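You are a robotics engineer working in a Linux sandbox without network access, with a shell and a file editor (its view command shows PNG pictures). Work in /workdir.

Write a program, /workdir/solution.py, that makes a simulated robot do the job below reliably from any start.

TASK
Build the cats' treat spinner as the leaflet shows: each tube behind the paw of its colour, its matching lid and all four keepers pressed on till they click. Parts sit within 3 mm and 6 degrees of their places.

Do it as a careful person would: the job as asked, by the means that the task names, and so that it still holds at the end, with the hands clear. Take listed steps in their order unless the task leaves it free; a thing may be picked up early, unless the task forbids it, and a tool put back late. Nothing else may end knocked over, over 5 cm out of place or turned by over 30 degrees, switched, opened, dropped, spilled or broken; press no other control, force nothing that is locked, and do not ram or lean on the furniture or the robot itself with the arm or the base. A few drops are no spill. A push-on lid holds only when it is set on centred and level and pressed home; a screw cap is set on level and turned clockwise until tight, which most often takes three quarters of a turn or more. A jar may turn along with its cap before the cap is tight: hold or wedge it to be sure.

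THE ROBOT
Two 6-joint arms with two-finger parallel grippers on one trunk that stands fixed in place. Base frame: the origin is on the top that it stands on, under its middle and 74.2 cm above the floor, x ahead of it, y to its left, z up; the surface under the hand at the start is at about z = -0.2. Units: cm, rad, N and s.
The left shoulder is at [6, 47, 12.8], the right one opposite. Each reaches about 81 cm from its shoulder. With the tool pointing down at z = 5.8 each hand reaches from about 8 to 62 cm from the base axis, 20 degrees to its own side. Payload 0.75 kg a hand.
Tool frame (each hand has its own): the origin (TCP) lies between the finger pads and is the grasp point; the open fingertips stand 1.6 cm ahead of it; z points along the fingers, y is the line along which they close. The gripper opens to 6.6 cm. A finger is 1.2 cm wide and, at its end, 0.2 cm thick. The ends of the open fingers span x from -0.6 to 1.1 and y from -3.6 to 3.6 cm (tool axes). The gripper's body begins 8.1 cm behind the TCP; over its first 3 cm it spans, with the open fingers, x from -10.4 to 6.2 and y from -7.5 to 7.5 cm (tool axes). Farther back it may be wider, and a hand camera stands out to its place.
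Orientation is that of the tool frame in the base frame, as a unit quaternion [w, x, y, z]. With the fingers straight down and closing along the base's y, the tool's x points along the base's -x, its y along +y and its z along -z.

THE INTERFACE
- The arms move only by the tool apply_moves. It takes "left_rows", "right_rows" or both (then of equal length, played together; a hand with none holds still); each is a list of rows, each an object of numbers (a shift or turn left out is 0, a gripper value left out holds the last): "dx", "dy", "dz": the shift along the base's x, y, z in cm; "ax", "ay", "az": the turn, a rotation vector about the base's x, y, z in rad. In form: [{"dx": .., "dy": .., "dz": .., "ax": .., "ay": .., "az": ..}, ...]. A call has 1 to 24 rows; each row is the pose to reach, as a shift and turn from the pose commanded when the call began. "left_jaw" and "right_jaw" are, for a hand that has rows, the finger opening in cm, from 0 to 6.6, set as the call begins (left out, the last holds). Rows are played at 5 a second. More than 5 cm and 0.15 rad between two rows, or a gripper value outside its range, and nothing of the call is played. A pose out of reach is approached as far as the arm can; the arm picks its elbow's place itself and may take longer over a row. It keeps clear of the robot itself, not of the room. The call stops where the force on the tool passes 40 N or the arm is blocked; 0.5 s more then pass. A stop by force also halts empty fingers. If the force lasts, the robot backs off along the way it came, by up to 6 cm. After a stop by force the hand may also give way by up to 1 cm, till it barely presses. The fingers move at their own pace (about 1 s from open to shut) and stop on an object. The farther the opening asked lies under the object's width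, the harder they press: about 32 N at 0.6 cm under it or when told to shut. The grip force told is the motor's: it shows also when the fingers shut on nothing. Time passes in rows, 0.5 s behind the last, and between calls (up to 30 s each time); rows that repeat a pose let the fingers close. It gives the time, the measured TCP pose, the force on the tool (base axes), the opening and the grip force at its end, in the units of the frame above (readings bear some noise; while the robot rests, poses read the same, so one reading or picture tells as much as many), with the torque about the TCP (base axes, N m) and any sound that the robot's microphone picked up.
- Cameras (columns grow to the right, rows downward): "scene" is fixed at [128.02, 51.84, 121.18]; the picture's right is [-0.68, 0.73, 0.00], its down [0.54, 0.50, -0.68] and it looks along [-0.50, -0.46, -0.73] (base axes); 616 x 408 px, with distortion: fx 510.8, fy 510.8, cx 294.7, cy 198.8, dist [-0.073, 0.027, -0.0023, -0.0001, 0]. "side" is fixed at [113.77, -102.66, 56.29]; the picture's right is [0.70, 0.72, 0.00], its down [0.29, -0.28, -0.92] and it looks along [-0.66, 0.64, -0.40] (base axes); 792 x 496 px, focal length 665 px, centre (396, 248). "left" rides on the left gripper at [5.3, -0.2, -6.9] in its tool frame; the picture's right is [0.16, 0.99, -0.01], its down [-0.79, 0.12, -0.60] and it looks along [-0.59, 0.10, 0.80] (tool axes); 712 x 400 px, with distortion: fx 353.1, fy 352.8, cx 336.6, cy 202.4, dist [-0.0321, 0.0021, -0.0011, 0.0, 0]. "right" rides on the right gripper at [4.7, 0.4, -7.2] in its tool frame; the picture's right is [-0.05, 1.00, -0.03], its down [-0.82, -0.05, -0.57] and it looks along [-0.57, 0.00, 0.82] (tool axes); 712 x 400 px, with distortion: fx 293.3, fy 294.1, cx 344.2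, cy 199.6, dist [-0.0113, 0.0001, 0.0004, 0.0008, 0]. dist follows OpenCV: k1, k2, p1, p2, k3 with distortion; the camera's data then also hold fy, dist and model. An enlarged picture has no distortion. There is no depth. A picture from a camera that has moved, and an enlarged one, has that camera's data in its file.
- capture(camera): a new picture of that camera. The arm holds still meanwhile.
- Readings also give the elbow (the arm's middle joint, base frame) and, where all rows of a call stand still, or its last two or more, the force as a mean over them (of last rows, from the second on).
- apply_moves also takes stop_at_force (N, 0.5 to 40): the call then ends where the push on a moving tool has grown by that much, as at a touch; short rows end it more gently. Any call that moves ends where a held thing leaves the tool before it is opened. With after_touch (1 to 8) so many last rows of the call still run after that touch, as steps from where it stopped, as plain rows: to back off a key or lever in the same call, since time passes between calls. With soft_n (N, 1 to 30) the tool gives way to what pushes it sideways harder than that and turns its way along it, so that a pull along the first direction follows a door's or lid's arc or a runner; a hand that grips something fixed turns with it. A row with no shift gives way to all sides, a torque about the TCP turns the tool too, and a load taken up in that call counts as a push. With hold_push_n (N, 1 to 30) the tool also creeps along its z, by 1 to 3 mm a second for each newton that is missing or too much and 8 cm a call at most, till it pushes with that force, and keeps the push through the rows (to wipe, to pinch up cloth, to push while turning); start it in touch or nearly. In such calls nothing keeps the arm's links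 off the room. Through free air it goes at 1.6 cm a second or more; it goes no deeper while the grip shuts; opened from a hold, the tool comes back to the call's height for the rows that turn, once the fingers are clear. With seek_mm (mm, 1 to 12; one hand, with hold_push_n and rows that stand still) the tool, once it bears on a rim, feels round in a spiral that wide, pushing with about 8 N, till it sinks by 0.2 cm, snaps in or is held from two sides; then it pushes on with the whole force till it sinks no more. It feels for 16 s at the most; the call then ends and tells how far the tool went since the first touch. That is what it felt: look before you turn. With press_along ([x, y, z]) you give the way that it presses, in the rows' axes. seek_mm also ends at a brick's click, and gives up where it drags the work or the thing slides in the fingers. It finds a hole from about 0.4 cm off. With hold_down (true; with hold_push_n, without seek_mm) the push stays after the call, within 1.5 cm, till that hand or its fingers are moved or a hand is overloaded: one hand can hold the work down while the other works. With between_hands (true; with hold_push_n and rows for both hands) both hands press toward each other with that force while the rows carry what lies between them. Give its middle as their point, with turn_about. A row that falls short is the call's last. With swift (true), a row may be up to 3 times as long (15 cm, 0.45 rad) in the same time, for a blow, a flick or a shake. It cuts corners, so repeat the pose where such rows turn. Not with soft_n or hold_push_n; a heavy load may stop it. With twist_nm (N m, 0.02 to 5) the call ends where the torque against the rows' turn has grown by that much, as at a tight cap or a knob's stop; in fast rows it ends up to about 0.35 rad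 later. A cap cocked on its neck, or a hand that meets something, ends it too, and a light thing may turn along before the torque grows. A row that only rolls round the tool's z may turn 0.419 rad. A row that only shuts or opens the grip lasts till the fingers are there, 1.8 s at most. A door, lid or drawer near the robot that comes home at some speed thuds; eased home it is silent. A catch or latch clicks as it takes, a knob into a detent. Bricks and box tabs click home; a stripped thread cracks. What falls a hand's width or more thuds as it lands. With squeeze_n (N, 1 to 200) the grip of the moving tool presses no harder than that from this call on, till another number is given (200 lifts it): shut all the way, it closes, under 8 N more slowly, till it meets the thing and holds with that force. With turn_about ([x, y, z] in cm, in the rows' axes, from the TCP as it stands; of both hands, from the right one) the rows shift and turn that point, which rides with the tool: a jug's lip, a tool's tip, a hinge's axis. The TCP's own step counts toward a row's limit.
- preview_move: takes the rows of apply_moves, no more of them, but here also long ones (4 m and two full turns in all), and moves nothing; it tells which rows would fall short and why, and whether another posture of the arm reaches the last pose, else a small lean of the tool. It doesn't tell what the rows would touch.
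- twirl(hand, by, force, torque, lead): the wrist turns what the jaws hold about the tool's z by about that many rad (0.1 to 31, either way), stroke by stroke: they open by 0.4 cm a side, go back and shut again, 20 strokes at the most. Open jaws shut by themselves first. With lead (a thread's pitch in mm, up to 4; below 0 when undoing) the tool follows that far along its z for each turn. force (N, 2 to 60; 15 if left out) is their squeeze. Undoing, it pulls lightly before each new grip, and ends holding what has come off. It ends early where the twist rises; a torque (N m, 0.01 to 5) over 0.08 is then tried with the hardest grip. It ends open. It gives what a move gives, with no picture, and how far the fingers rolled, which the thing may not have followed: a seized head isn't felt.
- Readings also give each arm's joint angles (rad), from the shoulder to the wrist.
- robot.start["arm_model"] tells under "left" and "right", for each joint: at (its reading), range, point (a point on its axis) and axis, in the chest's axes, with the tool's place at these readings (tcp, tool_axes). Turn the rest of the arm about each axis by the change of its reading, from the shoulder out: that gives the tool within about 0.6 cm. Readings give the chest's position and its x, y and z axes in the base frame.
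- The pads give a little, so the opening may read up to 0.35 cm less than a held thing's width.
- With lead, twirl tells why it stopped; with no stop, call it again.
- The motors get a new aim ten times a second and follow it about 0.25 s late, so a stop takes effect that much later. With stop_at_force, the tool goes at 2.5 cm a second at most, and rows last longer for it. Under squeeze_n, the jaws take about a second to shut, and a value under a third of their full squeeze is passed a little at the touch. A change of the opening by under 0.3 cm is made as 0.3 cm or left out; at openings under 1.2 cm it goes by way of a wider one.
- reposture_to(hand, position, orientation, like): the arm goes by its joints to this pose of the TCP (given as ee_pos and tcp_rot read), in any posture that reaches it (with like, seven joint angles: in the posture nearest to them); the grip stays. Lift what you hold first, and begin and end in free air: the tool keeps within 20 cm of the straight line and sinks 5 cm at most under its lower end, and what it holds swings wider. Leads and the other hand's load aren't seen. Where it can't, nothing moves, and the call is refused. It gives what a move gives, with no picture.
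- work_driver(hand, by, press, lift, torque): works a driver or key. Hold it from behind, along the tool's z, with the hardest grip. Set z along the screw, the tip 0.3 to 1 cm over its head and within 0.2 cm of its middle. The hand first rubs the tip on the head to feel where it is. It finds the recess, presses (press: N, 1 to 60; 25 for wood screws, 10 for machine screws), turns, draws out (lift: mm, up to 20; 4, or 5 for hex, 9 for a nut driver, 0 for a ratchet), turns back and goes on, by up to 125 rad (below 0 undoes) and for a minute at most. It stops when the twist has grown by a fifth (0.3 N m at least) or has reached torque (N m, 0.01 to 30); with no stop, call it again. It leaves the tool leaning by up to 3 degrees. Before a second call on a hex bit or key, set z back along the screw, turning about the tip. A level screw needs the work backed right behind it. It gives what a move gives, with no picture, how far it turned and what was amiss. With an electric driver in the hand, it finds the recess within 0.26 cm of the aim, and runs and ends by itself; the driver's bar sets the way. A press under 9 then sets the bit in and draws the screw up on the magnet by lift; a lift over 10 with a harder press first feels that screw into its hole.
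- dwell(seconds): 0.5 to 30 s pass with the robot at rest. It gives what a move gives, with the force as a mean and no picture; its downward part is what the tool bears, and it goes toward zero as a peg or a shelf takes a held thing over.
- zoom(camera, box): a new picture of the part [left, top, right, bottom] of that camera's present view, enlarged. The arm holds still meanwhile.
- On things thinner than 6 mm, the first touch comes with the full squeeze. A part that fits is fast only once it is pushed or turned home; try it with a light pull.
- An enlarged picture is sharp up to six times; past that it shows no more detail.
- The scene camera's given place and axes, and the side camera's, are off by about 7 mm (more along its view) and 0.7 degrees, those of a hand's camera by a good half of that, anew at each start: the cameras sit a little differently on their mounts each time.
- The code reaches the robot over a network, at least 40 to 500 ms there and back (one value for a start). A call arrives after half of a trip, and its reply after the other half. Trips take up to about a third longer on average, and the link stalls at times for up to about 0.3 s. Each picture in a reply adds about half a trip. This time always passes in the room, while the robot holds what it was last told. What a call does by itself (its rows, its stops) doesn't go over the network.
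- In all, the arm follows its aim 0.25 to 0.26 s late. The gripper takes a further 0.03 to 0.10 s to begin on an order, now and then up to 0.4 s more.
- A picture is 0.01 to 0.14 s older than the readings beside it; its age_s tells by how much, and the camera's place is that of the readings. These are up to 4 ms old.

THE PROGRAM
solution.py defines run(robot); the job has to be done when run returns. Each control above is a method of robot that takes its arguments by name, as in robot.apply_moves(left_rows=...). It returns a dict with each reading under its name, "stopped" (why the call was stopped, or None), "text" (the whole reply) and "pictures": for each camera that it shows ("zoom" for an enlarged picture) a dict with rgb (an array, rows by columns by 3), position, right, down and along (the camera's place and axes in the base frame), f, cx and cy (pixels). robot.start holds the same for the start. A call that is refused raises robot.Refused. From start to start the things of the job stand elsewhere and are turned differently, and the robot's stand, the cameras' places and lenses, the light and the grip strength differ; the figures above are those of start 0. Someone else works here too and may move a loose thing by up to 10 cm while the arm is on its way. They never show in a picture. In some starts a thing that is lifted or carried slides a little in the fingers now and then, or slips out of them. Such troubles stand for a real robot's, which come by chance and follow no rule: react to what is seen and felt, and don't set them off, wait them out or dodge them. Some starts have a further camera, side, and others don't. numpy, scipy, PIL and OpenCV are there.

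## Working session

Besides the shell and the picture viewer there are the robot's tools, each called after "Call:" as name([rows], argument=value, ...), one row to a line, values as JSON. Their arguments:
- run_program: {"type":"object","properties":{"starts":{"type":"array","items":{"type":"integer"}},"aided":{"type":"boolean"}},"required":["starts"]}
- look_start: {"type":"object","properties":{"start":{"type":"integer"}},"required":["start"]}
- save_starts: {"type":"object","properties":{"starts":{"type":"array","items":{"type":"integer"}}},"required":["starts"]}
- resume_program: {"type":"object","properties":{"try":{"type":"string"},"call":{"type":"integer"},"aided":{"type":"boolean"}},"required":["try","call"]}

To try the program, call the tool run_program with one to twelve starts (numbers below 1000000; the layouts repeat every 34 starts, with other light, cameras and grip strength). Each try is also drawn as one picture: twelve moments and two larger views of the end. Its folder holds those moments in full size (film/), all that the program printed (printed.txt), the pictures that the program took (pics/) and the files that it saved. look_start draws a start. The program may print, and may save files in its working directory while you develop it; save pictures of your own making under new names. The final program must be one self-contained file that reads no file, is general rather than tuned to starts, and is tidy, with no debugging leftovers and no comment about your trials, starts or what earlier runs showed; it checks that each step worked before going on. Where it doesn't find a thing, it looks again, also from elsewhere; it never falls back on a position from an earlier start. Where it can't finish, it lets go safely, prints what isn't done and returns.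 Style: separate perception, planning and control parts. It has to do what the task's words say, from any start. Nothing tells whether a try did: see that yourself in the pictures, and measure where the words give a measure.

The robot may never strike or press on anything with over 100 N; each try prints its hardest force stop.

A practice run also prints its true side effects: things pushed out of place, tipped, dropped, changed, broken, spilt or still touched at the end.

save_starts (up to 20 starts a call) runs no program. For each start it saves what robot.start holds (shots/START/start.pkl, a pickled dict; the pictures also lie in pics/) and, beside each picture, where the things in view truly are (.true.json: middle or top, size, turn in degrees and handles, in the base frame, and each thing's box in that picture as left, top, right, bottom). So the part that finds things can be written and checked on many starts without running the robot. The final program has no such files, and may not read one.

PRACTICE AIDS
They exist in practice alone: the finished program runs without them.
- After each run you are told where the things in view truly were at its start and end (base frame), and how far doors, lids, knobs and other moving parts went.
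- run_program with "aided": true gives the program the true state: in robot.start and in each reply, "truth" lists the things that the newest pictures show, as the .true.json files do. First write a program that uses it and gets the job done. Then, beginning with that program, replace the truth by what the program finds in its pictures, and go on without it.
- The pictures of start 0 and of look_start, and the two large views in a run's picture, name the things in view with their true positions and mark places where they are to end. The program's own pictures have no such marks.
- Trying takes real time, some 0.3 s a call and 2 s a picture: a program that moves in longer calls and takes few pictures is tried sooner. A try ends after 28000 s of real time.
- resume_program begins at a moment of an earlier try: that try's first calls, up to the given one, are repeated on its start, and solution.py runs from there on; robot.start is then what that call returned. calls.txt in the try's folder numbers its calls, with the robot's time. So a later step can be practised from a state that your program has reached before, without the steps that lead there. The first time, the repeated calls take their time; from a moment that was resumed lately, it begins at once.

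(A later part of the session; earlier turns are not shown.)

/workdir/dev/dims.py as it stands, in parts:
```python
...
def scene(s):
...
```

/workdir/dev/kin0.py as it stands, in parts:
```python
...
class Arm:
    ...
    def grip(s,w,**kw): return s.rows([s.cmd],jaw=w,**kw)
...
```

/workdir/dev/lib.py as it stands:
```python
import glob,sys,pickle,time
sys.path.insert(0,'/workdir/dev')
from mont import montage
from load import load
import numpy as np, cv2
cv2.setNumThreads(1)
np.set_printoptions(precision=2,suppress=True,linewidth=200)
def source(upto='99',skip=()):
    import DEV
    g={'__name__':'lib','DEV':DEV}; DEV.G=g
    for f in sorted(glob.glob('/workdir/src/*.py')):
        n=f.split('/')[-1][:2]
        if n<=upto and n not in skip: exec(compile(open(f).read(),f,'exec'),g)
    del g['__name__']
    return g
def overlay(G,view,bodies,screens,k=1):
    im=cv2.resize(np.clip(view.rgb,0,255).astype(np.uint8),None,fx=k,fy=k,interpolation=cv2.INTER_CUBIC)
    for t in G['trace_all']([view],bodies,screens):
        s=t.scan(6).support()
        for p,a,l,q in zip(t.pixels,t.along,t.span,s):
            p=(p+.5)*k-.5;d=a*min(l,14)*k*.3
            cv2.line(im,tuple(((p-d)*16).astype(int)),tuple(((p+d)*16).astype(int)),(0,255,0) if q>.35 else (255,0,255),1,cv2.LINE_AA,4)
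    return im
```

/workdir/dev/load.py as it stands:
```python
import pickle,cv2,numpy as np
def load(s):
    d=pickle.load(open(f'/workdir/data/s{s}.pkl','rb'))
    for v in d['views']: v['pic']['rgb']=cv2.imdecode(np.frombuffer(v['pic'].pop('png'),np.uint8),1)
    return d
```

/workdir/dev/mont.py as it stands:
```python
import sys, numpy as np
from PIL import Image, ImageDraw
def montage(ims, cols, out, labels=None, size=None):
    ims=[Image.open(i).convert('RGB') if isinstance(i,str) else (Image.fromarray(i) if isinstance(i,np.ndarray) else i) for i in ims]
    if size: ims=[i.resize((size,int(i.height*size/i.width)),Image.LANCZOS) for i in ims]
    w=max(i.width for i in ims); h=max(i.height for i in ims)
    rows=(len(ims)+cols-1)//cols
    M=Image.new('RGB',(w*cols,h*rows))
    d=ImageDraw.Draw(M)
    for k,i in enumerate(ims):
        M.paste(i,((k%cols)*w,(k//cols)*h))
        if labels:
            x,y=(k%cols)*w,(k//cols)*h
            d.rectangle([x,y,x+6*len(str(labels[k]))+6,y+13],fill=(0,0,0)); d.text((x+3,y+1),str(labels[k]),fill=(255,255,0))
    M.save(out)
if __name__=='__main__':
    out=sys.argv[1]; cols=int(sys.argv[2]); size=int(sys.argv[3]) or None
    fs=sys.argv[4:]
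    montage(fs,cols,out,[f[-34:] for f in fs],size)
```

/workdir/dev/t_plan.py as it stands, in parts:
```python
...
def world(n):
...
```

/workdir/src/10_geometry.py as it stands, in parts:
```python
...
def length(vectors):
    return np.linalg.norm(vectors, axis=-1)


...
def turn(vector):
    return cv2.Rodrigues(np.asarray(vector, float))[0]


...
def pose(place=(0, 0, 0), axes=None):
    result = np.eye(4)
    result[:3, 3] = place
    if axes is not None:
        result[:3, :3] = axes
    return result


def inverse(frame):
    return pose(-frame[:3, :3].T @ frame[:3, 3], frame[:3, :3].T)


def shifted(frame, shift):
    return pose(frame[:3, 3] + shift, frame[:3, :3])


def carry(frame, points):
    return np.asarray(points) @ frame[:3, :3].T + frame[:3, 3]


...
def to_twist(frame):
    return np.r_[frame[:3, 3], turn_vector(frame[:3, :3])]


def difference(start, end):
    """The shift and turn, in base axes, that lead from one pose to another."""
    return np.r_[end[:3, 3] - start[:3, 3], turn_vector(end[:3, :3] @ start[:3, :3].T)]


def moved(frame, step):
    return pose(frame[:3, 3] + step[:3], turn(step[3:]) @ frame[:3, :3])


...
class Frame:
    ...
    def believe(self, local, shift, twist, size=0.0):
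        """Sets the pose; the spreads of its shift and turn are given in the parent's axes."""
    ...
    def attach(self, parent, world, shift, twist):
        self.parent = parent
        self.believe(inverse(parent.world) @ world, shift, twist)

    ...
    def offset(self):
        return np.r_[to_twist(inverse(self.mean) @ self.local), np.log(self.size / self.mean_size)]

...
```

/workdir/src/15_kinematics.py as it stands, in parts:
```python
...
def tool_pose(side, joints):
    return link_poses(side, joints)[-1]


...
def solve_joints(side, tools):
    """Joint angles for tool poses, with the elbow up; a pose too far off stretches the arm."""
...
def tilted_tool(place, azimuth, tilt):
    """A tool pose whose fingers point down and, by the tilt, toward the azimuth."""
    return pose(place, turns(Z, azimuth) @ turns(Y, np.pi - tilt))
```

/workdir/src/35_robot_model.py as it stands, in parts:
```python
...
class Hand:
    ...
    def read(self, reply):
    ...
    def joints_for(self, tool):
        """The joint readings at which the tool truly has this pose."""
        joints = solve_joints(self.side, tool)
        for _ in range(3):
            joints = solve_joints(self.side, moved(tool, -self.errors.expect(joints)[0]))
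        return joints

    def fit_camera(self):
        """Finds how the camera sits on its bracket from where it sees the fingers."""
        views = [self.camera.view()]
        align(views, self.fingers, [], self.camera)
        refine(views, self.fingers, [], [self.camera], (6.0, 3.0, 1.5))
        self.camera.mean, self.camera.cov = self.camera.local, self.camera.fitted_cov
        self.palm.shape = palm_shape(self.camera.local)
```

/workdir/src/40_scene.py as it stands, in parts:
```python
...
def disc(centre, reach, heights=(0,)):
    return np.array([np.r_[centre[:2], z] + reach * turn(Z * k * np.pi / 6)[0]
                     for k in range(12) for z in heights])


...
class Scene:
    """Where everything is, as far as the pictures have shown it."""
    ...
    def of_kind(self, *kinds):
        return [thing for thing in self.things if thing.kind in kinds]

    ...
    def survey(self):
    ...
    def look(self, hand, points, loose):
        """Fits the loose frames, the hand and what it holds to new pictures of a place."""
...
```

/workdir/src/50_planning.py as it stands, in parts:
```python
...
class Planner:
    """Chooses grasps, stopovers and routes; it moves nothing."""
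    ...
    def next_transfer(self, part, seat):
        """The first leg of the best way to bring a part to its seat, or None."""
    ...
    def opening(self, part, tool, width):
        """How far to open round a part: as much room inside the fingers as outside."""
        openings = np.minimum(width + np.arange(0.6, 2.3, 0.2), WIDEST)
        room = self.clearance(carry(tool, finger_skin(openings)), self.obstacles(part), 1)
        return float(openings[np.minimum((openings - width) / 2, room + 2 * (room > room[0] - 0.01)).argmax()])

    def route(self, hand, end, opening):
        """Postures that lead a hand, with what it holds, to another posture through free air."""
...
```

```bash
cd /workdir && cat > src/60_drive.py <<'EOF'
# ======================================================================================
# Control: driving an arm
# ======================================================================================

class Drive:
    """Moves one arm. Its joints lag their aims, each way by its own amount, which is learnt."""

    def __init__(self, robot, scene, side):
        self.robot, self.scene, self.side, self.hand = robot, scene, side, scene.hands[side]
        self.aim, self.aim_is_sure, self.reply = self.hand.reading, False, robot.start
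        self.lags = 1e-3 * np.array([[-5, -30, -14, 0, -7, -2], [5, -7, -1, 0, -7, 2]])

    def call(self, control, **arguments):
        self.reply = getattr(self.robot, control)(**arguments)
        for hand in self.scene.hands.values():
            hand.read(self.reply)
        DEV.called(self, control, arguments)

    def play(self, aims, jaw=None, **options):
        """Plays poses as rows; tells whether they all were played."""
        if jaw is not None:
            options[f"{self.side}_jaw"] = float(jaw)
        for first in range(0, len(aims), 24):
            batch = aims[first:first + 24]
            rows = [dict(zip(("dx", "dy", "dz", "ax", "ay", "az"), difference(self.aim, aim).tolist()))
                    for aim in batch]
            self.call("apply_moves", **{f"{self.side}_rows": rows}, **options)
            if self.reply["stopped"]:
                way = [moved(a, share * difference(a, b)) for a, b in zip([self.aim, *batch], batch)
                       for share in np.linspace(0, 1, 20)]
                self.aim = min(way, key=lambda aim: length((aim - self.hand.reading)[:3, 3]))
                self.aim_is_sure = False
                return False
            self.aim = batch[-1]
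        return True

    def sync(self):
        """Sets the aim anew where a stop has left it uncertain. Needs free air."""
        if not self.aim_is_sure:
            joints = self.hand.joints + self.lags.mean(axis=0)
            aim = tool_pose(self.side, joints)
            try:
                self.call("reposture_to", hand=self.side, position=aim[:3, 3].tolist(),
                          orientation=np.roll(Rotation.from_matrix(aim[:3, :3]).as_quat(), 1).tolist(),
                          like=np.insert(joints * READING_SIGNS[self.side], 2, 0).tolist())
            except self.robot.Refused as refusal:
                DEV.note('refused', refusal)
                return
            self.aim, self.aim_is_sure = aim, True

    def follow(self, postures, pace=4.0, **options):
        """Goes through postures, given as joint readings, by at most the pace in each row."""
        joints, aims = self.hand.joints, []
        aimed = solve_joints(self.side, self.aim)
        lag = aimed - joints
        for posture in postures:
            start, change = joints, posture - joints
            moving = np.abs(change) * LEVERS > 0.04
            lag = np.where(moving, np.where(change > 0, self.lags[1], self.lags[0]), lag)
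            steps = [difference(*tool_pose(self.side, np.array([at, at + change / 4])))
                     for at in np.linspace(joints, posture, 4, endpoint=False)]
            rows = 4 * max(max(length(step[:3]) / pace, length(step[3:]) / 0.1) for step in steps)
            aims.extend(tool_pose(self.side, np.linspace(joints, posture, 2 + int(rows))[1:] + lag))
            joints = posture
        aims.insert(0, moved(self.aim, difference(self.aim, aims[0]) / 2))
        done = self.play(aims, **options)
        if done and "stop_at_force" not in options:
            miss = np.clip(joints - self.hand.joints, -0.02, 0.02) * moving * (0.7, 0.7, 0.7, 0.4, 0.4, 0.5)
            self.lags += miss * np.where([change < 0, change > 0], 1, (0.4, 0.6, 0.5, 1, 1, 1))
            self.lags.sort(axis=0)
        return done

    def slide(self, tool, pace=1.5, **options):
        """Goes straight to a true pose of the tool."""
        start = self.hand.tool.world
        step = difference(start, tool)
        shares = np.linspace(0, 1, 2 + int(length(step[:3]) / 2))[1:]
        return self.follow([self.hand.joints_for(moved(start, s * step)) for s in shares], pace, **options)

    def settle(self, tool, point=PAD, tolerance=0.1, tries=8):
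        """Corrects until a point that rides on the tool lies where this pose would put it."""
        for _ in range(tries):
            miss = (carry(tool, point) - carry(self.hand.tool.world, point)) * (1, 1, 0.6)
            if length(miss) < tolerance and length(difference(self.hand.tool.world, tool)[3:]) < 0.015:
                break
            self.slide(tool)
        DEV.note('  settle', _, carry(tool, point) - carry(self.hand.tool.world, point))

    def set_jaw(self, opening, **options):
        self.play([self.aim], jaw=opening, **options)
EOF
cat > dev/DEV.py <<'EOF'
import numpy as np, cv2, sys, os, time
G=None; quiet=False; count=0; verbose=False; truth=None; T0=time.time(); simt=0
N={'spinner board':'board','slotted upright':'upright','treat tube':'tube','black keeper':'keeper','tube lid':'lid'}
def note(*a):
    if not quiet: print(*[round(float(x),2) if isinstance(x,(float,np.floating)) else x for x in a])
def extra(r):
    return ' | '.join(l for l in r['text'].split('\n') if not l.startswith(('t:','left_','right_','chest')))
def called(drive,control,args):
    global truth,simt
    r=drive.reply; truth=r.get('truth',truth); simt=r['t']; e=extra(r)
    if e or verbose: note('   >',r['t'],control,{k:(len(v) if 'rows' in k else v) for k,v in args.items() if k not in('position','orientation','like')},drive.hand.reading[:3,3],'F',drive.hand.force,'w',drive.hand.width,e)
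def true(scene,body):
    """true centre of a body in the true board's axes, and the believed one"""
    if not truth: return ''
    tb=[t for t in truth if t['name']=='spinner board']; c=[t for t in truth if N.get(t['name'])==body.kind]
    if not tb or not c: return ''
    tb=tb[0]; off=scene.board.centre-tb['centre']; t=min(c,key=lambda t:np.linalg.norm(body.centre-off-t['centre']))
    return f"err {body.centre-off-t['centre']} yaw {G['wrap'](G['heading'](body.world[:,0])*57.3-t['yaw'],180):.0f} true tilt {t['tilt']} vs {G['lean'](body.world)*57.3:.0f} foot {(t['foot_top_z'][0]-tb['foot_top_z'][0])/tb['size'][0]*27:.2f}"
def looked(scene,hand,views,loose,shares,weights):
    global count
    from lib import overlay,montage
    count+=1; bodies=scene.landmarks+([hand.held] if hand.held else [])
    focus=[b for b in loose if hasattr(b,'shape')]+([hand.held] if hand.held else [])
    note(f'  look {count} t={simt:.0f} own {shares@weights/max(weights.sum(),1e-6):.2f}/{weights.sum():.0f} tool',hand.tool.offset()[:6]*[1,1,1,57,57,57],*[f"{b.kind} {np.array([G['support']([v],b,scene.screens)[0] for v in views])}" for b in focus])
    os.makedirs('look',exist_ok=True)
    montage([overlay(G,v,bodies,scene.screens) for v in views],3,f'look/{count:03d}.jpg')
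EOF
cat > dev/exp.py <<'EOF'
from lib import *
G=source('60'); globals().update(G)
class Job:
    def __init__(s,robot):
        sys.stdout=open('log.txt','w',1)
        s.S=S=Scene(robot); s.P=Planner(S); s.D={k:Drive(robot,S,k) for k in SHOULDERS}
        for k,d in s.D.items():
            sg=1 if k=='left' else -1; h=d.hand; d.park=solve_joints(k,tilted_tool([30,55*sg,33],10*DEG*sg,10*DEG))
            d.slide(shifted(h.reading,(33-h.reading[2,3])*Z),3); d.follow([d.park]); d.sync()
            for w in(4,2,6.6): d.set_jaw(w); h.fit_camera()
        S.survey(); DEV.note('size',S.board.size)
    def seat(s,x,z): return s.S.board.world@pose(s.S.board.size*np.array([x*PITCH,0,z]))
    def travel(s,d,T,opening,**kw):
        for o in s.D.values():
            if o is not d and length(o.hand.joints-o.park)>.2: o.sync(); o.follow(s.P.route(o.hand,o.park,o.hand.width))
        d.sync(); return d.follow(s.P.route(d.hand,d.hand.joints_for(T),opening),**kw)
    def pick(s,part,T):
        S=s.S; d=s.D[T.side]; h=d.hand
        DEV.note('PICK',part.kind,T.side,'tilt',np.arccos(-T.grasp[2,2])/DEG,'w',T.width,T.grasp[:3,3],T.cost)
        s.travel(d,part.world@T.grasp@pose(-STAND_OFF*Z),6.6,jaw=6.6)
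        part.believe(part.local,(.3,.3,.05),(.02,.02,.06)); S.look(h,disc(part.centre,9,(0,14)),[part])
        op=s.P.opening(part,part.world@T.grasp,T.width); d.set_jaw(op)
        d.slide(part.world@T.grasp@pose(-3*Z)); d.settle(part.world@T.grasp@pose(-3*Z),tolerance=.15)
        part.believe(part.local,.05,.02); S.look(h,disc(part.centre,9,(0,14)),[part])
        d.slide(part.world@T.grasp,1); d.settle(part.world@T.grasp,tries=4)
        before=inverse(h.tool.world)@part.world
        d.set_jaw(0); DEV.note('  width',h.width,T.width,'open',op,'squeeze',h.squeeze)
        h.grip.believe(pose(PAD),(.25,.1,.25),(.04,.1,.04)); part.parent=h.grip; part.believe(pose(-PAD)@inverse(T.grasp),0,0); h.held=part
        d.slide(shifted(h.tool.world,LIFTS[part.kind]*Z),1)
        return d
    def hover(s,d,goal,gap,point,loose=()):
        S=s.S; h=d.hand; part=h.held
        tool=lambda g: shifted(goal(),g*Z)@inverse(part.world)@h.tool.world
        if gap>1.2+s.depth: s.travel(d,tool(gap),h.width)
        d.slide(tool(gap),1); d.settle(tool(gap),carry(inverse(h.tool.world)@part.world,point),.08)
        return s.see(d,goal,loose)
    def see(s,d,goal,loose=()):
        S=s.S; h=d.hand; part=h.held
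        S.board.believe(S.board.local,(.15,.15,.02),(0,0,.015)); h.grip.believe(h.grip.local,(.2,.05,.2),(.03,.08,.03))
        c=goal()[:3,3]; S.look(h,disc(c,7,(0,16)),[S.board,*loose])
        e=to_twist(inverse(goal())@part.world); DEV.note('  part-seat',e[:3],e[3:]/DEG,'grip',to_twist(pose(-PAD)@h.grip.local)*[1,1,1,57,57,57],'board moved',S.board.offset()[[0,1,5]]*[1,1,57],DEV.true(S,part))
        return e
    def release(s,d,parent):
        S=s.S; h=d.hand; part=h.held
        d.set_jaw(s.P.opening(part,h.tool.world,h.width+.15)); part.attach(parent,part.world,.2,.03); h.held=None
        d.slide(h.tool.world@pose(-STAND_OFF*Z),1)
        S.board.believe(S.board.local,(.15,.15,.02),(0,0,.015)); S.look(h,disc(part.centre,7,(0,16)),[S.board,part])
        e=to_twist(inverse(S.board.world)@part.world); DEV.note('  RELEASED',e[:3]/part.size,e[3:]/DEG,DEV.true(S,part))
EOF
cat > solution.py <<'EOF'
import sys; sys.path.insert(0,'/workdir/dev')
from exp import *
def run(robot):
    J=Job(robot); S=J.S; s=S.board.size
    for n,x in enumerate(sorted(np.arange(4)-1.5,key=lambda x:-length(J.seat(x,0)[:3,3]-SHOULDERS['right']))):
        part=min([p for p in S.of_kind('upright') if p.parent is S.table],key=lambda p:length(p.place-S.board.place))
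        T=J.P.next_transfer(part,J.seat(x,SOCKET_FLOOR)); rel=inverse(S.board.world)@T.goal; goal=lambda:S.board.world@rel
        d=J.pick(part,T); h=d.hand; J.depth=2*s
        J.hover(d,goal,2*s+1.5,0*Z); J.hover(d,goal,2*s+.4,0*Z)
        DEV.verbose=True
        d.slide(shifted(goal(),(2*s-.8)*Z)@inverse(part.world)@h.tool.world,.3,stop_at_force=12)
        e=J.see(d,goal)
        if e[2]>2*s-.4:
            d.play([d.aim]*3,hold_push_n=10,seek_mm=4,press_along=[0,0,-1]); d.aim=h.reading; d.aim_is_sure=False
        else:
            d.slide(shifted(h.tool.world,-(e[2]+1)*Z),.3,stop_at_force=15)
        J.see(d,goal)
        J.release(d,S.board); DEV.verbose=False
EOF
```

```text
(no output)
```

Call:
run_program(starts=[2022], aided=true)

```text
start 2022: the program crashed; ended at 114 s after 84 calls; force stops 0; side effects: paws upright3 is still touched; picture: runs/010_start2022/film.png
truly, at the start (base frame, cm): spinner board middle [50.3, -11.2, 1.3], turned 157.0 degrees; slotted upright middle [42.8, -51.2, 7.3], turned -95.0 degrees; slotted upright middle [43.4, -44.4, 7.3], turned 86.0 degrees; slotted upright middle [44.1, -37.6, 7.3], turned -95.0 degrees; slotted upright middle [44.7, -30.9, 7.3], turned -95.0 degrees; treat tube middle [44.1, 11.3, 5.7], turned 144.0 degrees; treat tube middle [46.4, 28.3, 5.7], turned 112.0 degrees; treat tube middle [47.8, 19.5, 5.7], turned 162.0 degrees; black keeper middle [55.0, -52.3, 2.1], turned 85.0 degrees; black keeper middle [55.6, -45.5, 2.1], turned 85.0 degrees; black keeper middle [56.2, -38.8, 2.1], turned 85.0 degrees; black keeper middle [55.3, -34.0, 2.0], turned -103.0 degrees; tube lid middle [58.6, 23.6, 1.1], turned -105.0 degrees; tube lid middle [59.3, 14.0, 1.1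], turned -81.0 degrees; tube lid middle [58.2, 30.6, 1.1], turned 122.0 degrees; treat spinner leaflet middle [22.3, 1.0, 12.5], turned 93.0 degrees
truly, at the end (base frame, cm): spinner board middle [49.6, -11.7, 1.3], turned 155.0 degrees; slotted upright middle [42.8, -51.2, 7.3], turned -95.0 degrees; slotted upright middle [43.4, -44.4, 7.3], turned 86.0 degrees; slotted upright middle [44.0, -37.6, 7.3], turned -95.0 degrees; slotted upright middle [59.7, -16.4, 7.7], turned -24.0 degrees; treat tube middle [44.1, 11.3, 5.7], turned 144.0 degrees; treat tube middle [46.4, 28.3, 5.7], turned 112.0 degrees; treat tube middle [47.8, 19.5, 5.7], turned 162.0 degrees; black keeper middle [54.9, -52.3, 2.1], turned 85.0 degrees; black keeper middle [55.6, -45.5, 2.1], turned 85.0 degrees; black keeper middle [56.2, -38.8, 2.1], turned 85.0 degrees; black keeper middle [55.3, -34.0, 2.0], turned -103.0 degrees; tube lid middle [58.6, 23.6, 1.1], turned -105.0 degrees; tube lid middle [59.3, 14.0, 1.1], turned -81.0 degrees; tube lid middle [58.2, 30.6, 1.1], turned 122.0 degrees; treat spinner tray middle [49.5, -41.6, 1.1], turned 85.0 degrees
Traceback (most recent call last):
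  File "solution.py", line 18, in run
    J.release(d,S.board); DEV.verbose=False
    ~~~~~~~~~^^^^^^^^^^^
  File "/workdir/dev/exp.py", line 46, in release
    d.slide(h.tool.world@pose(-STAND_OFF*Z),1)
    ~~~~~~~^^^^^^^^^^^^^^^^^^^^^^^^^^^^^^^^^^^
  File "/workdir/src/60_drive.py", line 78, in slide
    return self.follow([self.hand.joints_for(moved(start, s * step)) for s in shares], pace, **options)
           ~~~~~~~~~~~^^^^^^^^^^^^^^^^^^^^^^^^^^^^^^^^^^^^^^^^^^^^^^^^^^^^^^^^^^^^^^^^^^^^^^^^^^^^^^^^^
  File "/workdir/src/60_drive.py", line 66, in follow
    done = self.play(aims, **options)
  File "/workdir/src/60_drive.py", line 27, in play
    self.call("apply_moves", **{f"{self.side}_rows": rows}, **options)
    ~~~~~~~~~^^^^^^^^^^^^^^^^^^^^^^^^^^^^^^^^^^^^^^^^^^^^^^^^^^^^^^^^^
  File "/workdir/src/60_drive.py", line 14, in call
    self.reply = getattr(self.robot, control)(**arguments)
                 ~~~~~~~~~~~~~~~~~~~~~~~~~~~~^^^^^^^^^^^^^
Refused: row 4 steps farther than a row can; nothing moved
```

```bash
cd /workdir; R=$(ls -d runs/*|tail -1); grep -v ^adopt $R/log.txt | cut -c1-420
```

```text
   > 2.2 apply_moves {'left_rows': 7} [33.19  8.66 31.65] F [ 3.6 -4.8  1.8] w 6.6 left hand out of reach, approached as far as the arm can: row 7 (row 7: joint 5 at its end (1 is at the shoulder); short by 0.7 cm and 0.0 rad) | left joints allow a turn about the tool's z of: [3.84, -2.094]
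   > 6.4 apply_moves {'left_rows': 17} [29.91 54.88 33.51] F [3.6 0.8 4.1] w 6.6 left joints allow a turn about the tool's z of: [2.793, -3.142]
   > 9.0 apply_moves {'left_rows': 1, 'left_jaw': 4.0} [29.81 54.8  33.37] F [-0.8 -0.2  0.6] w 3.99 left joints allow a turn about the tool's z of: [2.793, -3.142]
   > 11.0 apply_moves {'left_rows': 1, 'left_jaw': 2.0} [29.81 54.8  33.37] F [-0.7  0.5  2.2] w 2.01 left joints allow a turn about the tool's z of: [2.793, -3.142]
   > 13.2 apply_moves {'left_rows': 1, 'left_jaw': 6.6} [29.81 54.8  33.37] F [-0.4  0.8  1.2] w 6.6 left joints allow a turn about the tool's z of: [2.793, -3.142]
   > 15.6 apply_moves {'right_rows': 4} [ 30.59 -17.65  33.65] F [-5.3 -4.6 -6.1] w 6.6 right joints allow a turn about the tool's z of: [2.094, -3.84]
   > 19.1 apply_moves {'right_rows': 13} [ 29.56 -54.92  33.97] F [ 3.  -0.4  3.8] w 6.6 right joints allow a turn about the tool's z of: [3.142, -2.793]
   > 21.5 apply_moves {'right_rows': 1, 'right_jaw': 4.0} [ 29.65 -55.02  33.69] F [-0.2 -0.3  0.2] w 3.99 right joints allow a turn about the tool's z of: [3.142, -2.793]
   > 23.3 apply_moves {'right_rows': 1, 'right_jaw': 2.0} [ 29.64 -55.05  33.69] F [ 0.2 -0.4  2.3] w 2.01 right joints allow a turn about the tool's z of: [3.142, -2.793]
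   > 25.5 apply_moves {'right_rows': 1, 'right_jaw': 6.6} [ 29.66 -55.02  33.69] F [ 0.3 -1.4  1.7] w 6.6 right joints allow a turn about the tool's z of: [3.142, -2.793]
size 1.07
PICK upright right tilt 24.0 w 3.84 [ 0.47 -0.    5.29] 0.6
   > 53.4 apply_moves {'right_rows': 24, 'right_jaw': 6.6} [ 44.09 -28.79   8.91] F [ 5.3  3.7 -0.3] w 6.6 right joints allow a turn about the tool's z of: [0.698, -5.236]
  look 1 t=53 own 0.82/137 tool [ 0.48 -0.93  0.71  0.61  3.34  0.54] upright [0.89 0.84 0.9 ]
   > 56.7 apply_moves {'right_rows': 1, 'right_jaw': 6.03882683851136} [ 44.09 -28.78   8.79] F [6.1 4.  0.3] w 6.0 right joints allow a turn about the tool's z of: [0.698, -5.236]
   > 58.1 apply_moves {'right_rows': 3} [ 45.06 -29.63   8.21] F [-6.3 -3.8 -1.3] w 6.0 right joints allow a turn about the tool's z of: [0.698, -5.236]
   > 59.4 apply_moves {'right_rows': 2} [ 45.28 -29.74   8.75] F [-0.6 -0.9 -3.8] w 6.0 right joints allow a turn about the tool's z of: [0.698, -5.236]
   > 60.7 apply_moves {'right_rows': 2} [ 45.25 -29.75   8.98] F [ 6.7  5.  -1. ] w 6.0 right joints allow a turn about the tool's z of: [0.698, -5.236]
  settle 2 [-0.03 -0.1  -0.05]
  look 2 t=61 own 0.80/154 tool [-0.04  0.01  0.04  0.05  0.07  0.11] upright [0.87 0.86 0.88]
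   > 64.5 apply_moves {'right_rows': 5} [ 44.96 -31.05   6.07] F [0.6 0.2 2.6] w 6.0 right joints allow a turn about the tool's z of: [0.698, -5.236]
   > 65.8 apply_moves {'right_rows': 2} [ 45.12 -31.09   6.01] F [-3.  -2.3 -0.9] w 6.0 right joints allow a turn about the tool's z of: [0.698, -5.236]
   > 67.0 apply_moves {'right_rows': 2} [ 45.18 -31.05   6.33] F [-1.1 -0.1 -3.5] w 6.0 right joints allow a turn about the tool's z of: [0.698, -5.236]
   > 68.4 apply_moves {'right_rows': 2} [ 45.16 -31.     6.29] F [ 1.1 -1.   2.1] w 6.0 right joints allow a turn about the tool's z of: [0.698, -5.236]
  settle 3 [-0.05 -0.04 -0.08]
   > 69.9 apply_moves {'right_rows': 1, 'right_jaw': 0.0} [ 45.11 -31.01   6.25] F [3.  1.5 5.1] w 3.72 right joints allow a turn about the tool's z of: [0.698, -5.236]
  width 3.72 3.84 open 6.04 squeeze 26.1
   > 71.8 apply_moves {'right_rows': 5} [ 45.09 -30.98   8.91] F [-0.1  0.2 -4.6] w 3.72 right joints allow a turn about the tool's z of: [0.698, -5.236]
   > 75.7 apply_moves {'right_rows': 15} [ 60.06 -15.89   9.1 ] F [-5.1 -4.  -0.4] w 3.72 right joints allow a turn about the tool's z of: [2.094, -4.014]
   > 77.0 apply_moves {'right_rows': 2} [ 60.32 -15.91   8.94] F [ 0.6  1.5 -1.3] w 3.72 right joints allow a turn about the tool's z of: [2.094, -4.014]
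   > 78.3 apply_moves {'right_rows': 2} [ 60.35 -15.8    9.7 ] F [ 0.2 -0.2 -2.5] w 3.72 right joints allow a turn about the tool's z of: [2.094, -4.014]
   > 79.7 apply_moves {'right_rows': 2} [ 60.08 -15.89   9.06] F [-3.4 -2.4  0. ] w 3.72 right joints allow a turn about the tool's z of: [2.094, -4.014]
   > 80.9 apply_moves {'right_rows': 2} [ 60.35 -15.63   9.43] F [-3.7 -2.1 -0.1] w 3.72 right joints allow a turn about the tool's z of: [2.094, -4.014]
   > 82.2 apply_moves {'right_rows': 2} [ 60.22 -15.88  10.42] F [-3.1 -2.3  2. ] w 3.72 right joints allow a turn about the tool's z of: [2.094, -4.014]
   > 83.5 apply_moves {'right_rows': 2} [ 60.29 -15.9    7.74] F [3.1 2.6 0.1] w 3.72 right joints allow a turn about the tool's z of: [2.094, -4.014]
   > 85.0 apply_moves {'right_rows': 3} [ 60.16 -15.96   9.55] F [-2.5 -2.3  0.5] w 3.72 right joints allow a turn about the tool's z of: [2.094, -4.014]
   > 86.2 apply_moves {'right_rows': 2} [ 60.24 -15.91   8.86] F [ 4.4  2.8 -2.9] w 3.72 right joints allow a turn about the tool's z of: [2.094, -4.014]
   > 87.5 apply_moves {'right_rows': 2} [ 60.36 -15.73  10.8 ] F [-3.  -2.4 -1.5] w 3.72 right joints allow a turn about the tool's z of: [2.094, -4.014]
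  settle 7 [-0.18 -0.16 -1.26]
  look 3 t=88 own 0.70/94 tool [ 0.13 -0.01 -0.04  0.12  0.04  0.05] board [0.9 0.9 0.8] upright [0.78 0.82 0.88]
  part-seat [ 0.06 -0.27  4.44] [-2.13  0.31  0.14] grip [ 0.18  0.01  0.42 -0.97  0.34  0.12] board moved [-0.01 -0.01 -0.  ] err [ 0.16 -0.02  0.16] yaw 0 true tilt 2 vs 2 foot 4.52
   > 91.0 apply_moves {'right_rows': 3} [ 60.44 -15.75   9.78] F [-4.4 -3.6 -0.4] w 3.72 right joints allow a turn about the tool's z of: [2.094, -4.014]
   > 92.3 apply_moves {'right_rows': 2} [ 60.5  -15.72   9.75] F [-0.2 -0.4  0.7] w 3.72 right joints allow a turn about the tool's z of: [2.094, -4.014]
   > 93.5 apply_moves {'right_rows': 2} [ 60.45 -15.77   8.94] F [2.8 1.7 0. ] w 3.72 right joints allow a turn about the tool's z of: [2.094, -4.014]
   > 94.8 apply_moves {'right_rows': 2} [ 60.36 -15.82   8.51] F [2.1 0.6 1.2] w 3.72 right joints allow a turn about the tool's z of: [2.094, -4.014]
   > 96.2 apply_moves {'right_rows': 2} [ 60.48 -15.79   7.44] F [ 9.2  7.1 -0.3] w 3.72 right joints allow a turn about the tool's z of: [2.094, -4.014]
   > 97.5 apply_moves {'right_rows': 2} [ 60.33 -15.95   7.69] F [-3.4 -2.2 -1.3] w 3.72 right joints allow a turn about the tool's z of: [2.094, -4.014]
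   > 98.7 apply_moves {'right_rows': 2} [ 60.44 -15.89   6.79] F [12.6  8.1  0.6] w 3.72 right joints allow a turn about the tool's z of: [2.094, -4.014]
   > 100.2 apply_moves {'right_rows': 3} [ 60.28 -16.01   6.86] F [5.2 4.6 4.9] w 3.72 right joints allow a turn about the tool's z of: [2.094, -4.014]
   > 101.7 apply_moves {'right_rows': 3} [ 60.31 -15.93   6.8 ] F [10.   6.   5.9] w 3.72 right joints allow a turn about the tool's z of: [2.094, -4.014]
  settle 7 [0.22 0.21 2.16]
  look 4 t=102 own 0.76/70 tool [ 0.1  -0.15  0.04  0.08  0.05 -0.04] board [0.91 0.87 0.81] upright [0.73 0.84 0.88]
  part-seat [0.02 0.01 0.36] [ 1.22 -0.11  1.19] grip [ 0.17  0.01  0.38 -0.95 -0.04  0.8 ] board moved [ 0.15  0.23 -0.9 ] err [0.12 0.09 0.09] yaw 0 true tilt 1 vs 1 foot 0.85
   > 105.8 apply_moves {'right_rows': 5, 'stop_at_force': 12} [ 59.94 -16.26   6.83] F [0.  1.5 1.4] w 3.75 right joints allow a turn about the tool's z of: [2.094, -4.014] | stopped in row 5 (right hand): the force on the tool changed by as much as was asked; the commanded pose now lies on the row's line, as far along as the tool got
  look 5 t=106 own 0.68/85 tool [0.02 0.02 0.05 0.11 0.07 0.02] board [0.92 0.87 0.81] upright [0.87 0.83 0.85]
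  part-seat [0.01 0.02 0.37] [ 1.66 -0.19  1.39] grip [ 0.13  0.01  0.36 -1.83 -0.73  2.04] board moved [ 0.17  0.32 -0.56] err [0.12 0.12 0.1 ] yaw -0 true tilt 2 vs 2 foot 0.85
   > 109.9 apply_moves {'right_rows': 6, 'stop_at_force': 15} [ 59.81 -16.4    6.81] F [2.9 3.6 9.8] w 3.78 right joints allow a turn about the tool's z of: [2.094, -4.014]
  look 6 t=110 own 0.70/88 tool [ 0.02 -0.01  0.02  0.01  0.06  0.01] board [0.92 0.86 0.79] upright [0.87 0.84 0.86]
  part-seat [0.02 0.01 0.37] [ 1.75 -0.21  1.16] grip [ 0.13  0.02  0.33 -2.27 -0.72  2.86] board moved [ 0.07  0.19 -0.24] err [0.1 0.  0.1] yaw 1 true tilt 2 vs 2 foot 0.85
   > 113.1 apply_moves {'right_rows': 1, 'right_jaw': 6.130000000000001} [ 59.6  -16.57   5.89] F [-7.3 -6.   2.2] w 6.09 right joints allow a turn about the tool's z of: [2.094, -4.014]
```

```bash
cd /workdir && python3 - <<'EOF'
p='/workdir/dev/DEV.py'; s=open(p).read()
s=s.replace("'chest')))","'chest','left joints allow','right joints allow')))")
s=s.replace("    if e or verbose:","    moves.append((drive.side,control,drive.aim.copy(),args,drive.hand.joints.copy(),drive.hand.force,r['stopped'],drive.aim_is_sure,r['t']))\n    if e or verbose:").replace("G=None;","G=None; moves=[];")
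open(p,'w').write(s)
EOF
cat > solution.py <<'EOF'
import sys; sys.path.insert(0,'/workdir/dev')
from exp import *
def run(robot):
    sys.stdout=open('log.txt','w',1)
    S=Scene(robot); d=Drive(robot,S,'right'); h=d.hand; rng=np.random.default_rng(1)
    d.slide(shifted(h.reading,(32-h.reading[2,3])*Z),3); d.follow([solve_joints('right',tilted_tool([30,-55,33],-10*DEG,10*DEG))]); d.sync()
    a=-100*DEG; u=turn(Z*a)@X
    d.follow([solve_joints('right',tilted_tool(SHOULDERS['right']+45*u+20*Z,a,30*DEG))])
    for r,t,z in((52,12,16),(62,24,16),(70,50,17)):
        T=tilted_tool(SHOULDERS['right']*(1,1,0)+r*u+z*Z,a,t*DEG); q=solve_joints('right',T); d.follow([q]); print('posture',q)
        for i in range(12):
            d.slide(T); print((solve_joints('right',d.aim)-q)*1e3,(h.joints-q)*1e3,(h.reading-T)[:3,3])
        for j in(1,2):
            for n,size in((1,.006),(1,.03),(8,.03)):
                out=[]; c=solve_joints('right',d.aim); base=c.copy()
                for sg in [-1]*int(.06/size+.5)+[1]*int(.06/size+.5):
                    c2=c+sg*size*np.eye(6)[j]; d.play(list(tool_pose('right',np.linspace(c,c2,n+1)[1:]))); c=c2; out.append((c-h.joints)[1:3]*1e3)
                print('joint',j,'rows',n,size,'lag1',np.array(out)[:,0].round().astype(int),'lag2',np.array(out)[:,1].round().astype(int))
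EOF
```

```text
(no output)
```

Call:
run_program(starts=[2022])

```text
start 2022: the program ran to its end; ended at 279 s after 211 calls; force stops 0; side effects: none; picture: runs/011_start2022/film.png
truly, at the start (base frame, cm): spinner board middle [50.3, -11.2, 1.3], turned 157.0 degrees; slotted upright middle [42.8, -51.2, 7.3], turned -95.0 degrees; slotted upright middle [43.4, -44.4, 7.3], turned 86.0 degrees; slotted upright middle [44.1, -37.6, 7.3], turned -95.0 degrees; slotted upright middle [44.7, -30.9, 7.3], turned -95.0 degrees; treat tube middle [44.1, 11.3, 5.7], turned 144.0 degrees; treat tube middle [46.4, 28.3, 5.7], turned 112.0 degrees; treat tube middle [47.8, 19.5, 5.7], turned 162.0 degrees; black keeper middle [55.0, -52.3, 2.1], turned 85.0 degrees; black keeper middle [55.6, -45.5, 2.1], turned 85.0 degrees; black keeper middle [56.2, -38.8, 2.1], turned 85.0 degrees; black keeper middle [55.3, -34.0, 2.0], turned -103.0 degrees; tube lid middle [58.6, 23.6, 1.1], turned -105.0 degrees; tube lid middle [59.3, 14.0, 1.1], turned -81.0 degrees; tube lid middle [58.2, 30.6, 1.1], turned 122.0 degrees; treat spinner leaflet middle [22.3, 1.0, 12.5], turned 93.0 degrees
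truly, at the end (base frame, cm): spinner board middle [50.3, -11.2, 1.3], turned 157.0 degrees; slotted upright middle [42.8, -51.2, 7.3], turned -95.0 degrees; slotted upright middle [43.4, -44.4, 7.3], turned 86.0 degrees; slotted upright middle [44.1, -37.6, 7.3], turned -95.0 degrees; slotted upright middle [44.7, -30.9, 7.3], turned -95.0 degrees; treat tube middle [44.1, 11.3, 5.7], turned 144.0 degrees; treat tube middle [46.4, 28.3, 5.7], turned 112.0 degrees; treat tube middle [47.8, 19.5, 5.7], turned 162.0 degrees; black keeper middle [55.0, -52.3, 2.1], turned 85.0 degrees; black keeper middle [55.6, -45.5, 2.1], turned 85.0 degrees; black keeper middle [56.2, -38.8, 2.1], turned 85.0 degrees; black keeper middle [55.3, -34.0, 2.0], turned -103.0 degrees; tube lid middle [58.6, 23.6, 1.1], turned -105.0 degrees; tube lid middle [59.3, 14.0, 1.1], turned -81.0 degrees; tube lid middle [58.2, 30.6, 1.1], turned 122.0 degrees; treat spinner leaflet middle [22.3, 1.0, 12.5], turned 93.0 degrees
```

```bash
cd /workdir; R=$(ls -d runs/*|tail -1); grep -v ^adopt $R/log.txt | cut -c1-320
```

```text
posture [-1.75  0.43  1.21  0.    1.29 -0.  ]
[ -0.36 -20.26 -19.43  -2.73  -2.29   0.52] [ 1.47  8.43 -4.38 -2.47 -2.4   5.35] [-0.   -0.17 -0.28]
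[ -1.39 -26.16   5.73  -1.74  -1.33  -2.16] [ 2.08  6.83  7.19 -4.85  0.38  3.31] [ 0.04  0.14 -0.6 ]
[ -2.85 -30.94 -18.89   0.2   -1.71  -5.47] [0.72 1.66 2.73 0.66 0.29 1.21] [ 0.06  0.05 -0.18]
[ -3.57 -32.1  -20.79  -0.46  -2.    -6.68] [ 0.98  1.74 -4.49 -0.17  3.07 -1.21] [ 0.04 -0.05  0.05]
[ -3.35 -33.31   1.31  -0.28  -1.48  -5.47] [ 0.1  -0.8   4.85 -0.08 -0.79 -3.65] [ 0.02  0.09 -0.12]
[ -3.46 -13.19 -19.35  -0.2   -0.69   0.19] [ 0.5  -1.19  4.67 -1.49 -1.75 -3.  ] [ 0.01  0.07 -0.09]
[ -3.96 -12.36 -22.62   1.29   1.06   3.19] [ 0.82 -1.66 -6.26 -2.54  2.38 -0.98] [-0.02 -0.08  0.29]
[ -3.42 -11.2   -1.52  -0.06  -1.16   4.17] [-0.58  0.25 -2.52 -0.54  5.58  1.41] [-0.03  0.06  0.05]
[ -2.85 -11.45   0.24   0.47  -3.4    2.76] [-1.18 -1.12  0.53  1.01  2.48  2.08] [-0.03  0.07  0.03]
[  5.79 -11.37  -0.29  -0.54  -4.39   0.67] [-0.49 -0.14  4.3   0.86 -2.27  2.79] [-0.    0.05 -0.13]
[  6.28 -11.24 -17.54  -1.4   -3.48  -2.12] [ 1.63  0.73 -5.49 -0.54  2.16  3.87] [ 0.06 -0.09  0.14]
[ -2.88 -31.6    1.79  -0.86  -4.34  -2.31] [ 2.14  1.45 -1.5  -1.59 -1.02 -1.35] [ 0.07 -0.07 -0.02]
joint 1 rows 1 0.006 lag1 [-37 -36 -36 -38 -36 -38 -34 -38 -28 -35 -27 -22 -16 -11 -10  -6 -11  -9  -5  -6] lag2 [ -1  -1  -2  -1  -2  -2   0  -3  -9  -7 -11  -8  -9  -9 -11 -11 -11  -8  -9  -8]
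joint 1 rows 1 0.03 lag1 [-34 -34  -4  -5] lag2 [ -9 -11 -11 -13]
joint 1 rows 8 0.03 lag1 [-33 -32  -2  -4] lag2 [-10 -11 -11 -11]
joint 2 rows 1 0.006 lag1 [ -8  -9  -9 -10 -11 -12 -13 -13 -13 -13 -13 -12 -13 -14 -13 -14 -13 -13 -13 -13] lag2 [-18 -20 -16 -19 -20 -12 -17 -13 -12 -17 -13  -9  -4  -8  -5  -4 -11  -5  -5  -4]
joint 2 rows 1 0.03 lag1 [-15 -13 -13 -13] lag2 [-21 -22 -16 -10]
joint 2 rows 8 0.03 lag1 [-13 -13 -13 -14] lag2 [-15 -18 -12  -3]
posture [-1.75  0.7   0.78 -0.    1.23 -0.  ]
[  5.54  -6.75 -27.17   0.15  -0.11   0.26] [-0.53  1.57 -1.34 -1.96 -3.25  1.8 ] [-0.08 -0.07 -0.02]
[  6.07 -30.2   -3.69   2.11   1.18  -1.54] [ 3.15  1.83  6.52 -2.62 -1.32  4.01] [ 0.16  0.05 -0.35]
[ -4.23 -31.47 -28.52   0.93   2.51  -2.69] [  3.42   0.75 -11.22  -2.41   7.34   0.02] [ 0.16 -0.07  0.32]
[ -6.62 -32.    -4.33   1.9    1.71  -2.71] [-1.18  1.44 -8.94  1.6   7.43 -2.18] [-0.04 -0.    0.19]
[  5.29 -33.01   1.93   0.3   -1.26  -0.53] [ 0.83  1.83 -3.38 -1.71  5.54  3.12] [ 0.03  0.04 -0.03]
[ -6.03 -34.3    4.29   2.01  -3.47  -3.65] [0.7  1.32 0.08 0.01 4.36 1.21] [ 0.06  0.07 -0.12]
[ -6.73 -35.22   4.21   2.    -5.22  -4.86] [0.7  1.32 0.08 0.01 4.36 1.21] [ 0.06  0.07 -0.12]
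[ -7.43 -36.14   4.13   1.99  -6.96  -6.07] [-4.77  1.47 -0.58  4.27  6.33 -7.69] [-0.19  0.14 -0.12]
[  4.51 -37.17   4.71   1.26  -9.49   1.3 ] [-1.77  2.88 -3.06  2.65  4.68 -1.6 ] [-0.05  0.04 -0.1 ]
[  5.74 -39.19   4.23   0.2  -11.37   2.9 ] [ 0.52  0.13 10.06  0.   -7.45  2.6 ] [ 0.04  0.02 -0.33]
[  5.22 -39.32 -19.9    0.2   -8.39   0.3 ] [ 0.03 -0.35  2.21 -1.92 -5.2   1.05] [-0.04 -0.05 -0.02]
[  5.19 -38.97 -21.45   2.12  -6.31  -0.75] [ 2.9  -0.28  0.33 -2.83 -3.12  2.47] [ 0.12 -0.07  0.03]
joint 1 rows 1 0.006 lag1 [-41 -44 -44 -35 -39 -39 -39 -42 -35 -40 -34 -28 -22 -17 -12  -6 -10 -13 -16 -11] lag2 [-17 -11  -9 -10  -7  -8 -12  -9  -9  -9  -9 -22 -16 -15 -13 -14 -15 -14  -5  -6]
joint 1 rows 1 0.03 lag1 [-42 -52 -20 -19] lag2 [-2  5  6  2]
joint 1 rows 8 0.03 lag1 [-43 -42 -14  -3] lag2 [ -3   2  -8 -15]
joint 2 rows 1 0.006 lag1 [ -8 -12 -12 -14 -14 -12 -19 -19 -16 -18 -19 -19 -20 -19 -23 -19 -19 -21 -19 -20] lag2 [-21 -18 -13 -14 -18 -18   1  -2  -9  -8   0  -4   2  -4  -1  -5 -15  -5 -10  -8]
joint 2 rows 1 0.03 lag1 [-20 -17 -21 -21] lag2 [-18  -6 -11  13]
joint 2 rows 8 0.03 lag1 [-22 -23 -22 -26] lag2 [-13  -3 -13  -8]
posture [-1.75  0.74  0.86  0.    0.67  0.  ]
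[  5.92  -9.16 -24.13   0.2   -6.8    0.39] [ 0.61 -0.91 -0.93  3.89 -5.48 -0.5 ] [ 0.08 -0.09  0.19]
[  5.31  -8.52 -23.2   -1.36  -5.76   0.89] [  1.13  -2.5    2.59   4.89 -13.16  -1.93] [ 0.12 -0.14  0.26]
[ -4.99  -6.77 -23.48  -3.31  -0.49   2.82] [ 0.79  3.48 -7.   -7.53  5.48  1.7 ] [-0.04 -0.03 -0.01]
[ -5.54 -36.82  -5.83  -0.3   -2.68   1.13] [  0.89   3.3   -5.92 -10.04  10.99   5.84] [-0.05  0.06 -0.13]
[ -6.16 -39.13  -1.69   3.71  -7.08  -1.9 ] [-2.25  0.99  0.08  5.62  1.12 -3.07] [-0.08  0.03 -0.09]
[  5.65 -39.82  -1.77   1.46  -8.2    1.17] [-0.33 -0.26  4.07  2.02  1.58  2.06] [ 0.02  0.08 -0.19]
[  5.98 -39.56 -16.54   0.66  -9.78  -0.89] [-0.15 -3.23 -2.31  5.87 -1.22 -3.92] [ 0.06 -0.04  0.35]
[  6.13 -10.9   -0.93  -1.69  -8.56   3.63] [ 2.61  5.44 -6.43 -7.58  3.28  6.67] [ 0.08 -0.08 -0.14]
[ -4.5  -41.93   3.56   1.34  -7.53  -3.7 ] [-1.39  3.59  4.86  5.93 -0.06 -5.76] [-0.01  0.06 -0.47]
[  6.27 -44.44 -14.37  -1.03  -7.47   3.18] [ 1.03 -2.36  2.67 -4.46  0.27  5.24] [0.03 0.05 0.04]
[ -3.81 -15.23 -16.24   0.75  -7.73  -3.44] [ 0.95 -2.   -6.37  1.69 -3.31 -5.28] [ 0.07 -0.13  0.48]
[ -4.48 -13.83   1.46  -0.94  -7.5    3.2 ] [ 1.14  0.77  1.68 -2.68 -1.99  1.36] [ 0.05 -0.01 -0.1 ]
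joint 1 rows 1 0.006 lag1 [-20 -27 -32 -39 -39 -45 -44 -45 -48 -41 -36 -30 -23 -18 -10 -10  -9  -5 -11  -9] lag2 [ -1   0  -3   0  -6  -4  -3  -8  -5  -6  -2  -3  -8  -6 -10  -6 -13 -17 -16 -18]
joint 1 rows 1 0.03 lag1 [-40 -46 -11  -5] lag2 [-11  -3  -6  -7]
joint 1 rows 8 0.03 lag1 [-34 -41 -11  -9] lag2 [-11  -9 -13 -14]
joint 2 rows 1 0.006 lag1 [-13 -16 -17 -17 -17 -16 -17 -16 -17 -16 -17 -18 -18 -16 -18 -18 -17 -18 -18 -19] lag2 [-13  -6  -9 -15 -20 -19  -7 -16  -5 -12 -10  -4 -12 -10  -4  -4  -5  -5   0  -5]
joint 2 rows 1 0.03 lag1 [-18 -18 -20 -22] lag2 [ -5 -16  -8  -3]
joint 2 rows 8 0.03 lag1 [-20 -21 -21 -20] lag2 [ -6 -15   2 -13]
```

```bash
cd /workdir && cat > solution.py <<'EOF'
import sys; sys.path.insert(0,'/workdir/dev')
from exp import *
def run(robot):
    sys.stdout=open('log.txt','w',1)
    S=Scene(robot); d=Drive(robot,S,'right'); h=d.hand; rng=np.random.default_rng(1)
    d.slide(shifted(h.reading,(32-h.reading[2,3])*Z),3); d.follow([solve_joints('right',tilted_tool([30,-55,33],-10*DEG,10*DEG))]); d.sync()
    a=-100*DEG; u=turn(Z*a)@X
    d.follow([solve_joints('right',tilted_tool(SHOULDERS['right']+45*u+20*Z,a,30*DEG))])
    T=tilted_tool(SHOULDERS['right']*(1,1,0)+55*u+18*Z,a,20*DEG); q=solve_joints('right',T); d.follow([q])
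    for name,dirn in(('z',np.r_[0,0,1,0,0,0]),('rot',np.r_[0,0,0,.1,0,0])):
      for n in(1,8):
        for step in(.003,.01,.02,.04,.08,.16,.4):
            E=[]
            for i in range(12):
                d.play([moved(d.aim,dirn*step*(k+1)*(-1)**(i//2)) for k in range(n)]); E.append((solve_joints('right',d.aim)-h.joints)*1e3)
            print(name,n,step,'rms change of wrist lag',np.sqrt((np.diff(E,axis=0)**2).mean(0))[3:],np.array(E)[:,4].round().astype(int))
EOF
```

```text
(no output)
```

Call:
run_program(starts=[2022])

```text
start 2022: the program ran to its end; ended at 609 s after 341 calls; force stops 0; side effects: none; picture: runs/012_start2022/film.png
truly, at the start (base frame, cm): spinner board middle [50.3, -11.2, 1.3], turned 157.0 degrees; slotted upright middle [42.8, -51.2, 7.3], turned -95.0 degrees; slotted upright middle [43.4, -44.4, 7.3], turned 86.0 degrees; slotted upright middle [44.1, -37.6, 7.3], turned -95.0 degrees; slotted upright middle [44.7, -30.9, 7.3], turned -95.0 degrees; treat tube middle [44.1, 11.3, 5.7], turned 144.0 degrees; treat tube middle [46.4, 28.3, 5.7], turned 112.0 degrees; treat tube middle [47.8, 19.5, 5.7], turned 162.0 degrees; black keeper middle [55.0, -52.3, 2.1], turned 85.0 degrees; black keeper middle [55.6, -45.5, 2.1], turned 85.0 degrees; black keeper middle [56.2, -38.8, 2.1], turned 85.0 degrees; black keeper middle [55.3, -34.0, 2.0], turned -103.0 degrees; tube lid middle [58.6, 23.6, 1.1], turned -105.0 degrees; tube lid middle [59.3, 14.0, 1.1], turned -81.0 degrees; tube lid middle [58.2, 30.6, 1.1], turned 122.0 degrees; treat spinner leaflet middle [22.3, 1.0, 12.5], turned 93.0 degrees
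truly, at the end (base frame, cm): spinner board middle [50.3, -11.2, 1.3], turned 157.0 degrees; slotted upright middle [42.8, -51.2, 7.3], turned -95.0 degrees; slotted upright middle [43.4, -44.4, 7.3], turned 86.0 degrees; slotted upright middle [44.1, -37.6, 7.3], turned -95.0 degrees; slotted upright middle [44.7, -30.9, 7.3], turned -95.0 degrees; treat tube middle [44.1, 11.3, 5.7], turned 144.0 degrees; treat tube middle [46.4, 28.3, 5.7], turned 112.0 degrees; treat tube middle [47.8, 19.5, 5.7], turned 162.0 degrees; black keeper middle [55.0, -52.3, 2.1], turned 85.0 degrees; black keeper middle [55.6, -45.5, 2.1], turned 85.0 degrees; black keeper middle [56.2, -38.8, 2.1], turned 85.0 degrees; black keeper middle [55.3, -34.0, 2.0], turned -103.0 degrees; tube lid middle [58.6, 23.6, 1.1], turned -105.0 degrees; tube lid middle [59.3, 14.0, 1.1], turned -81.0 degrees; tube lid middle [58.2, 30.6, 1.1], turned 122.0 degrees; treat spinner leaflet middle [22.3, 1.0, 12.5], turned 93.0 degrees
```

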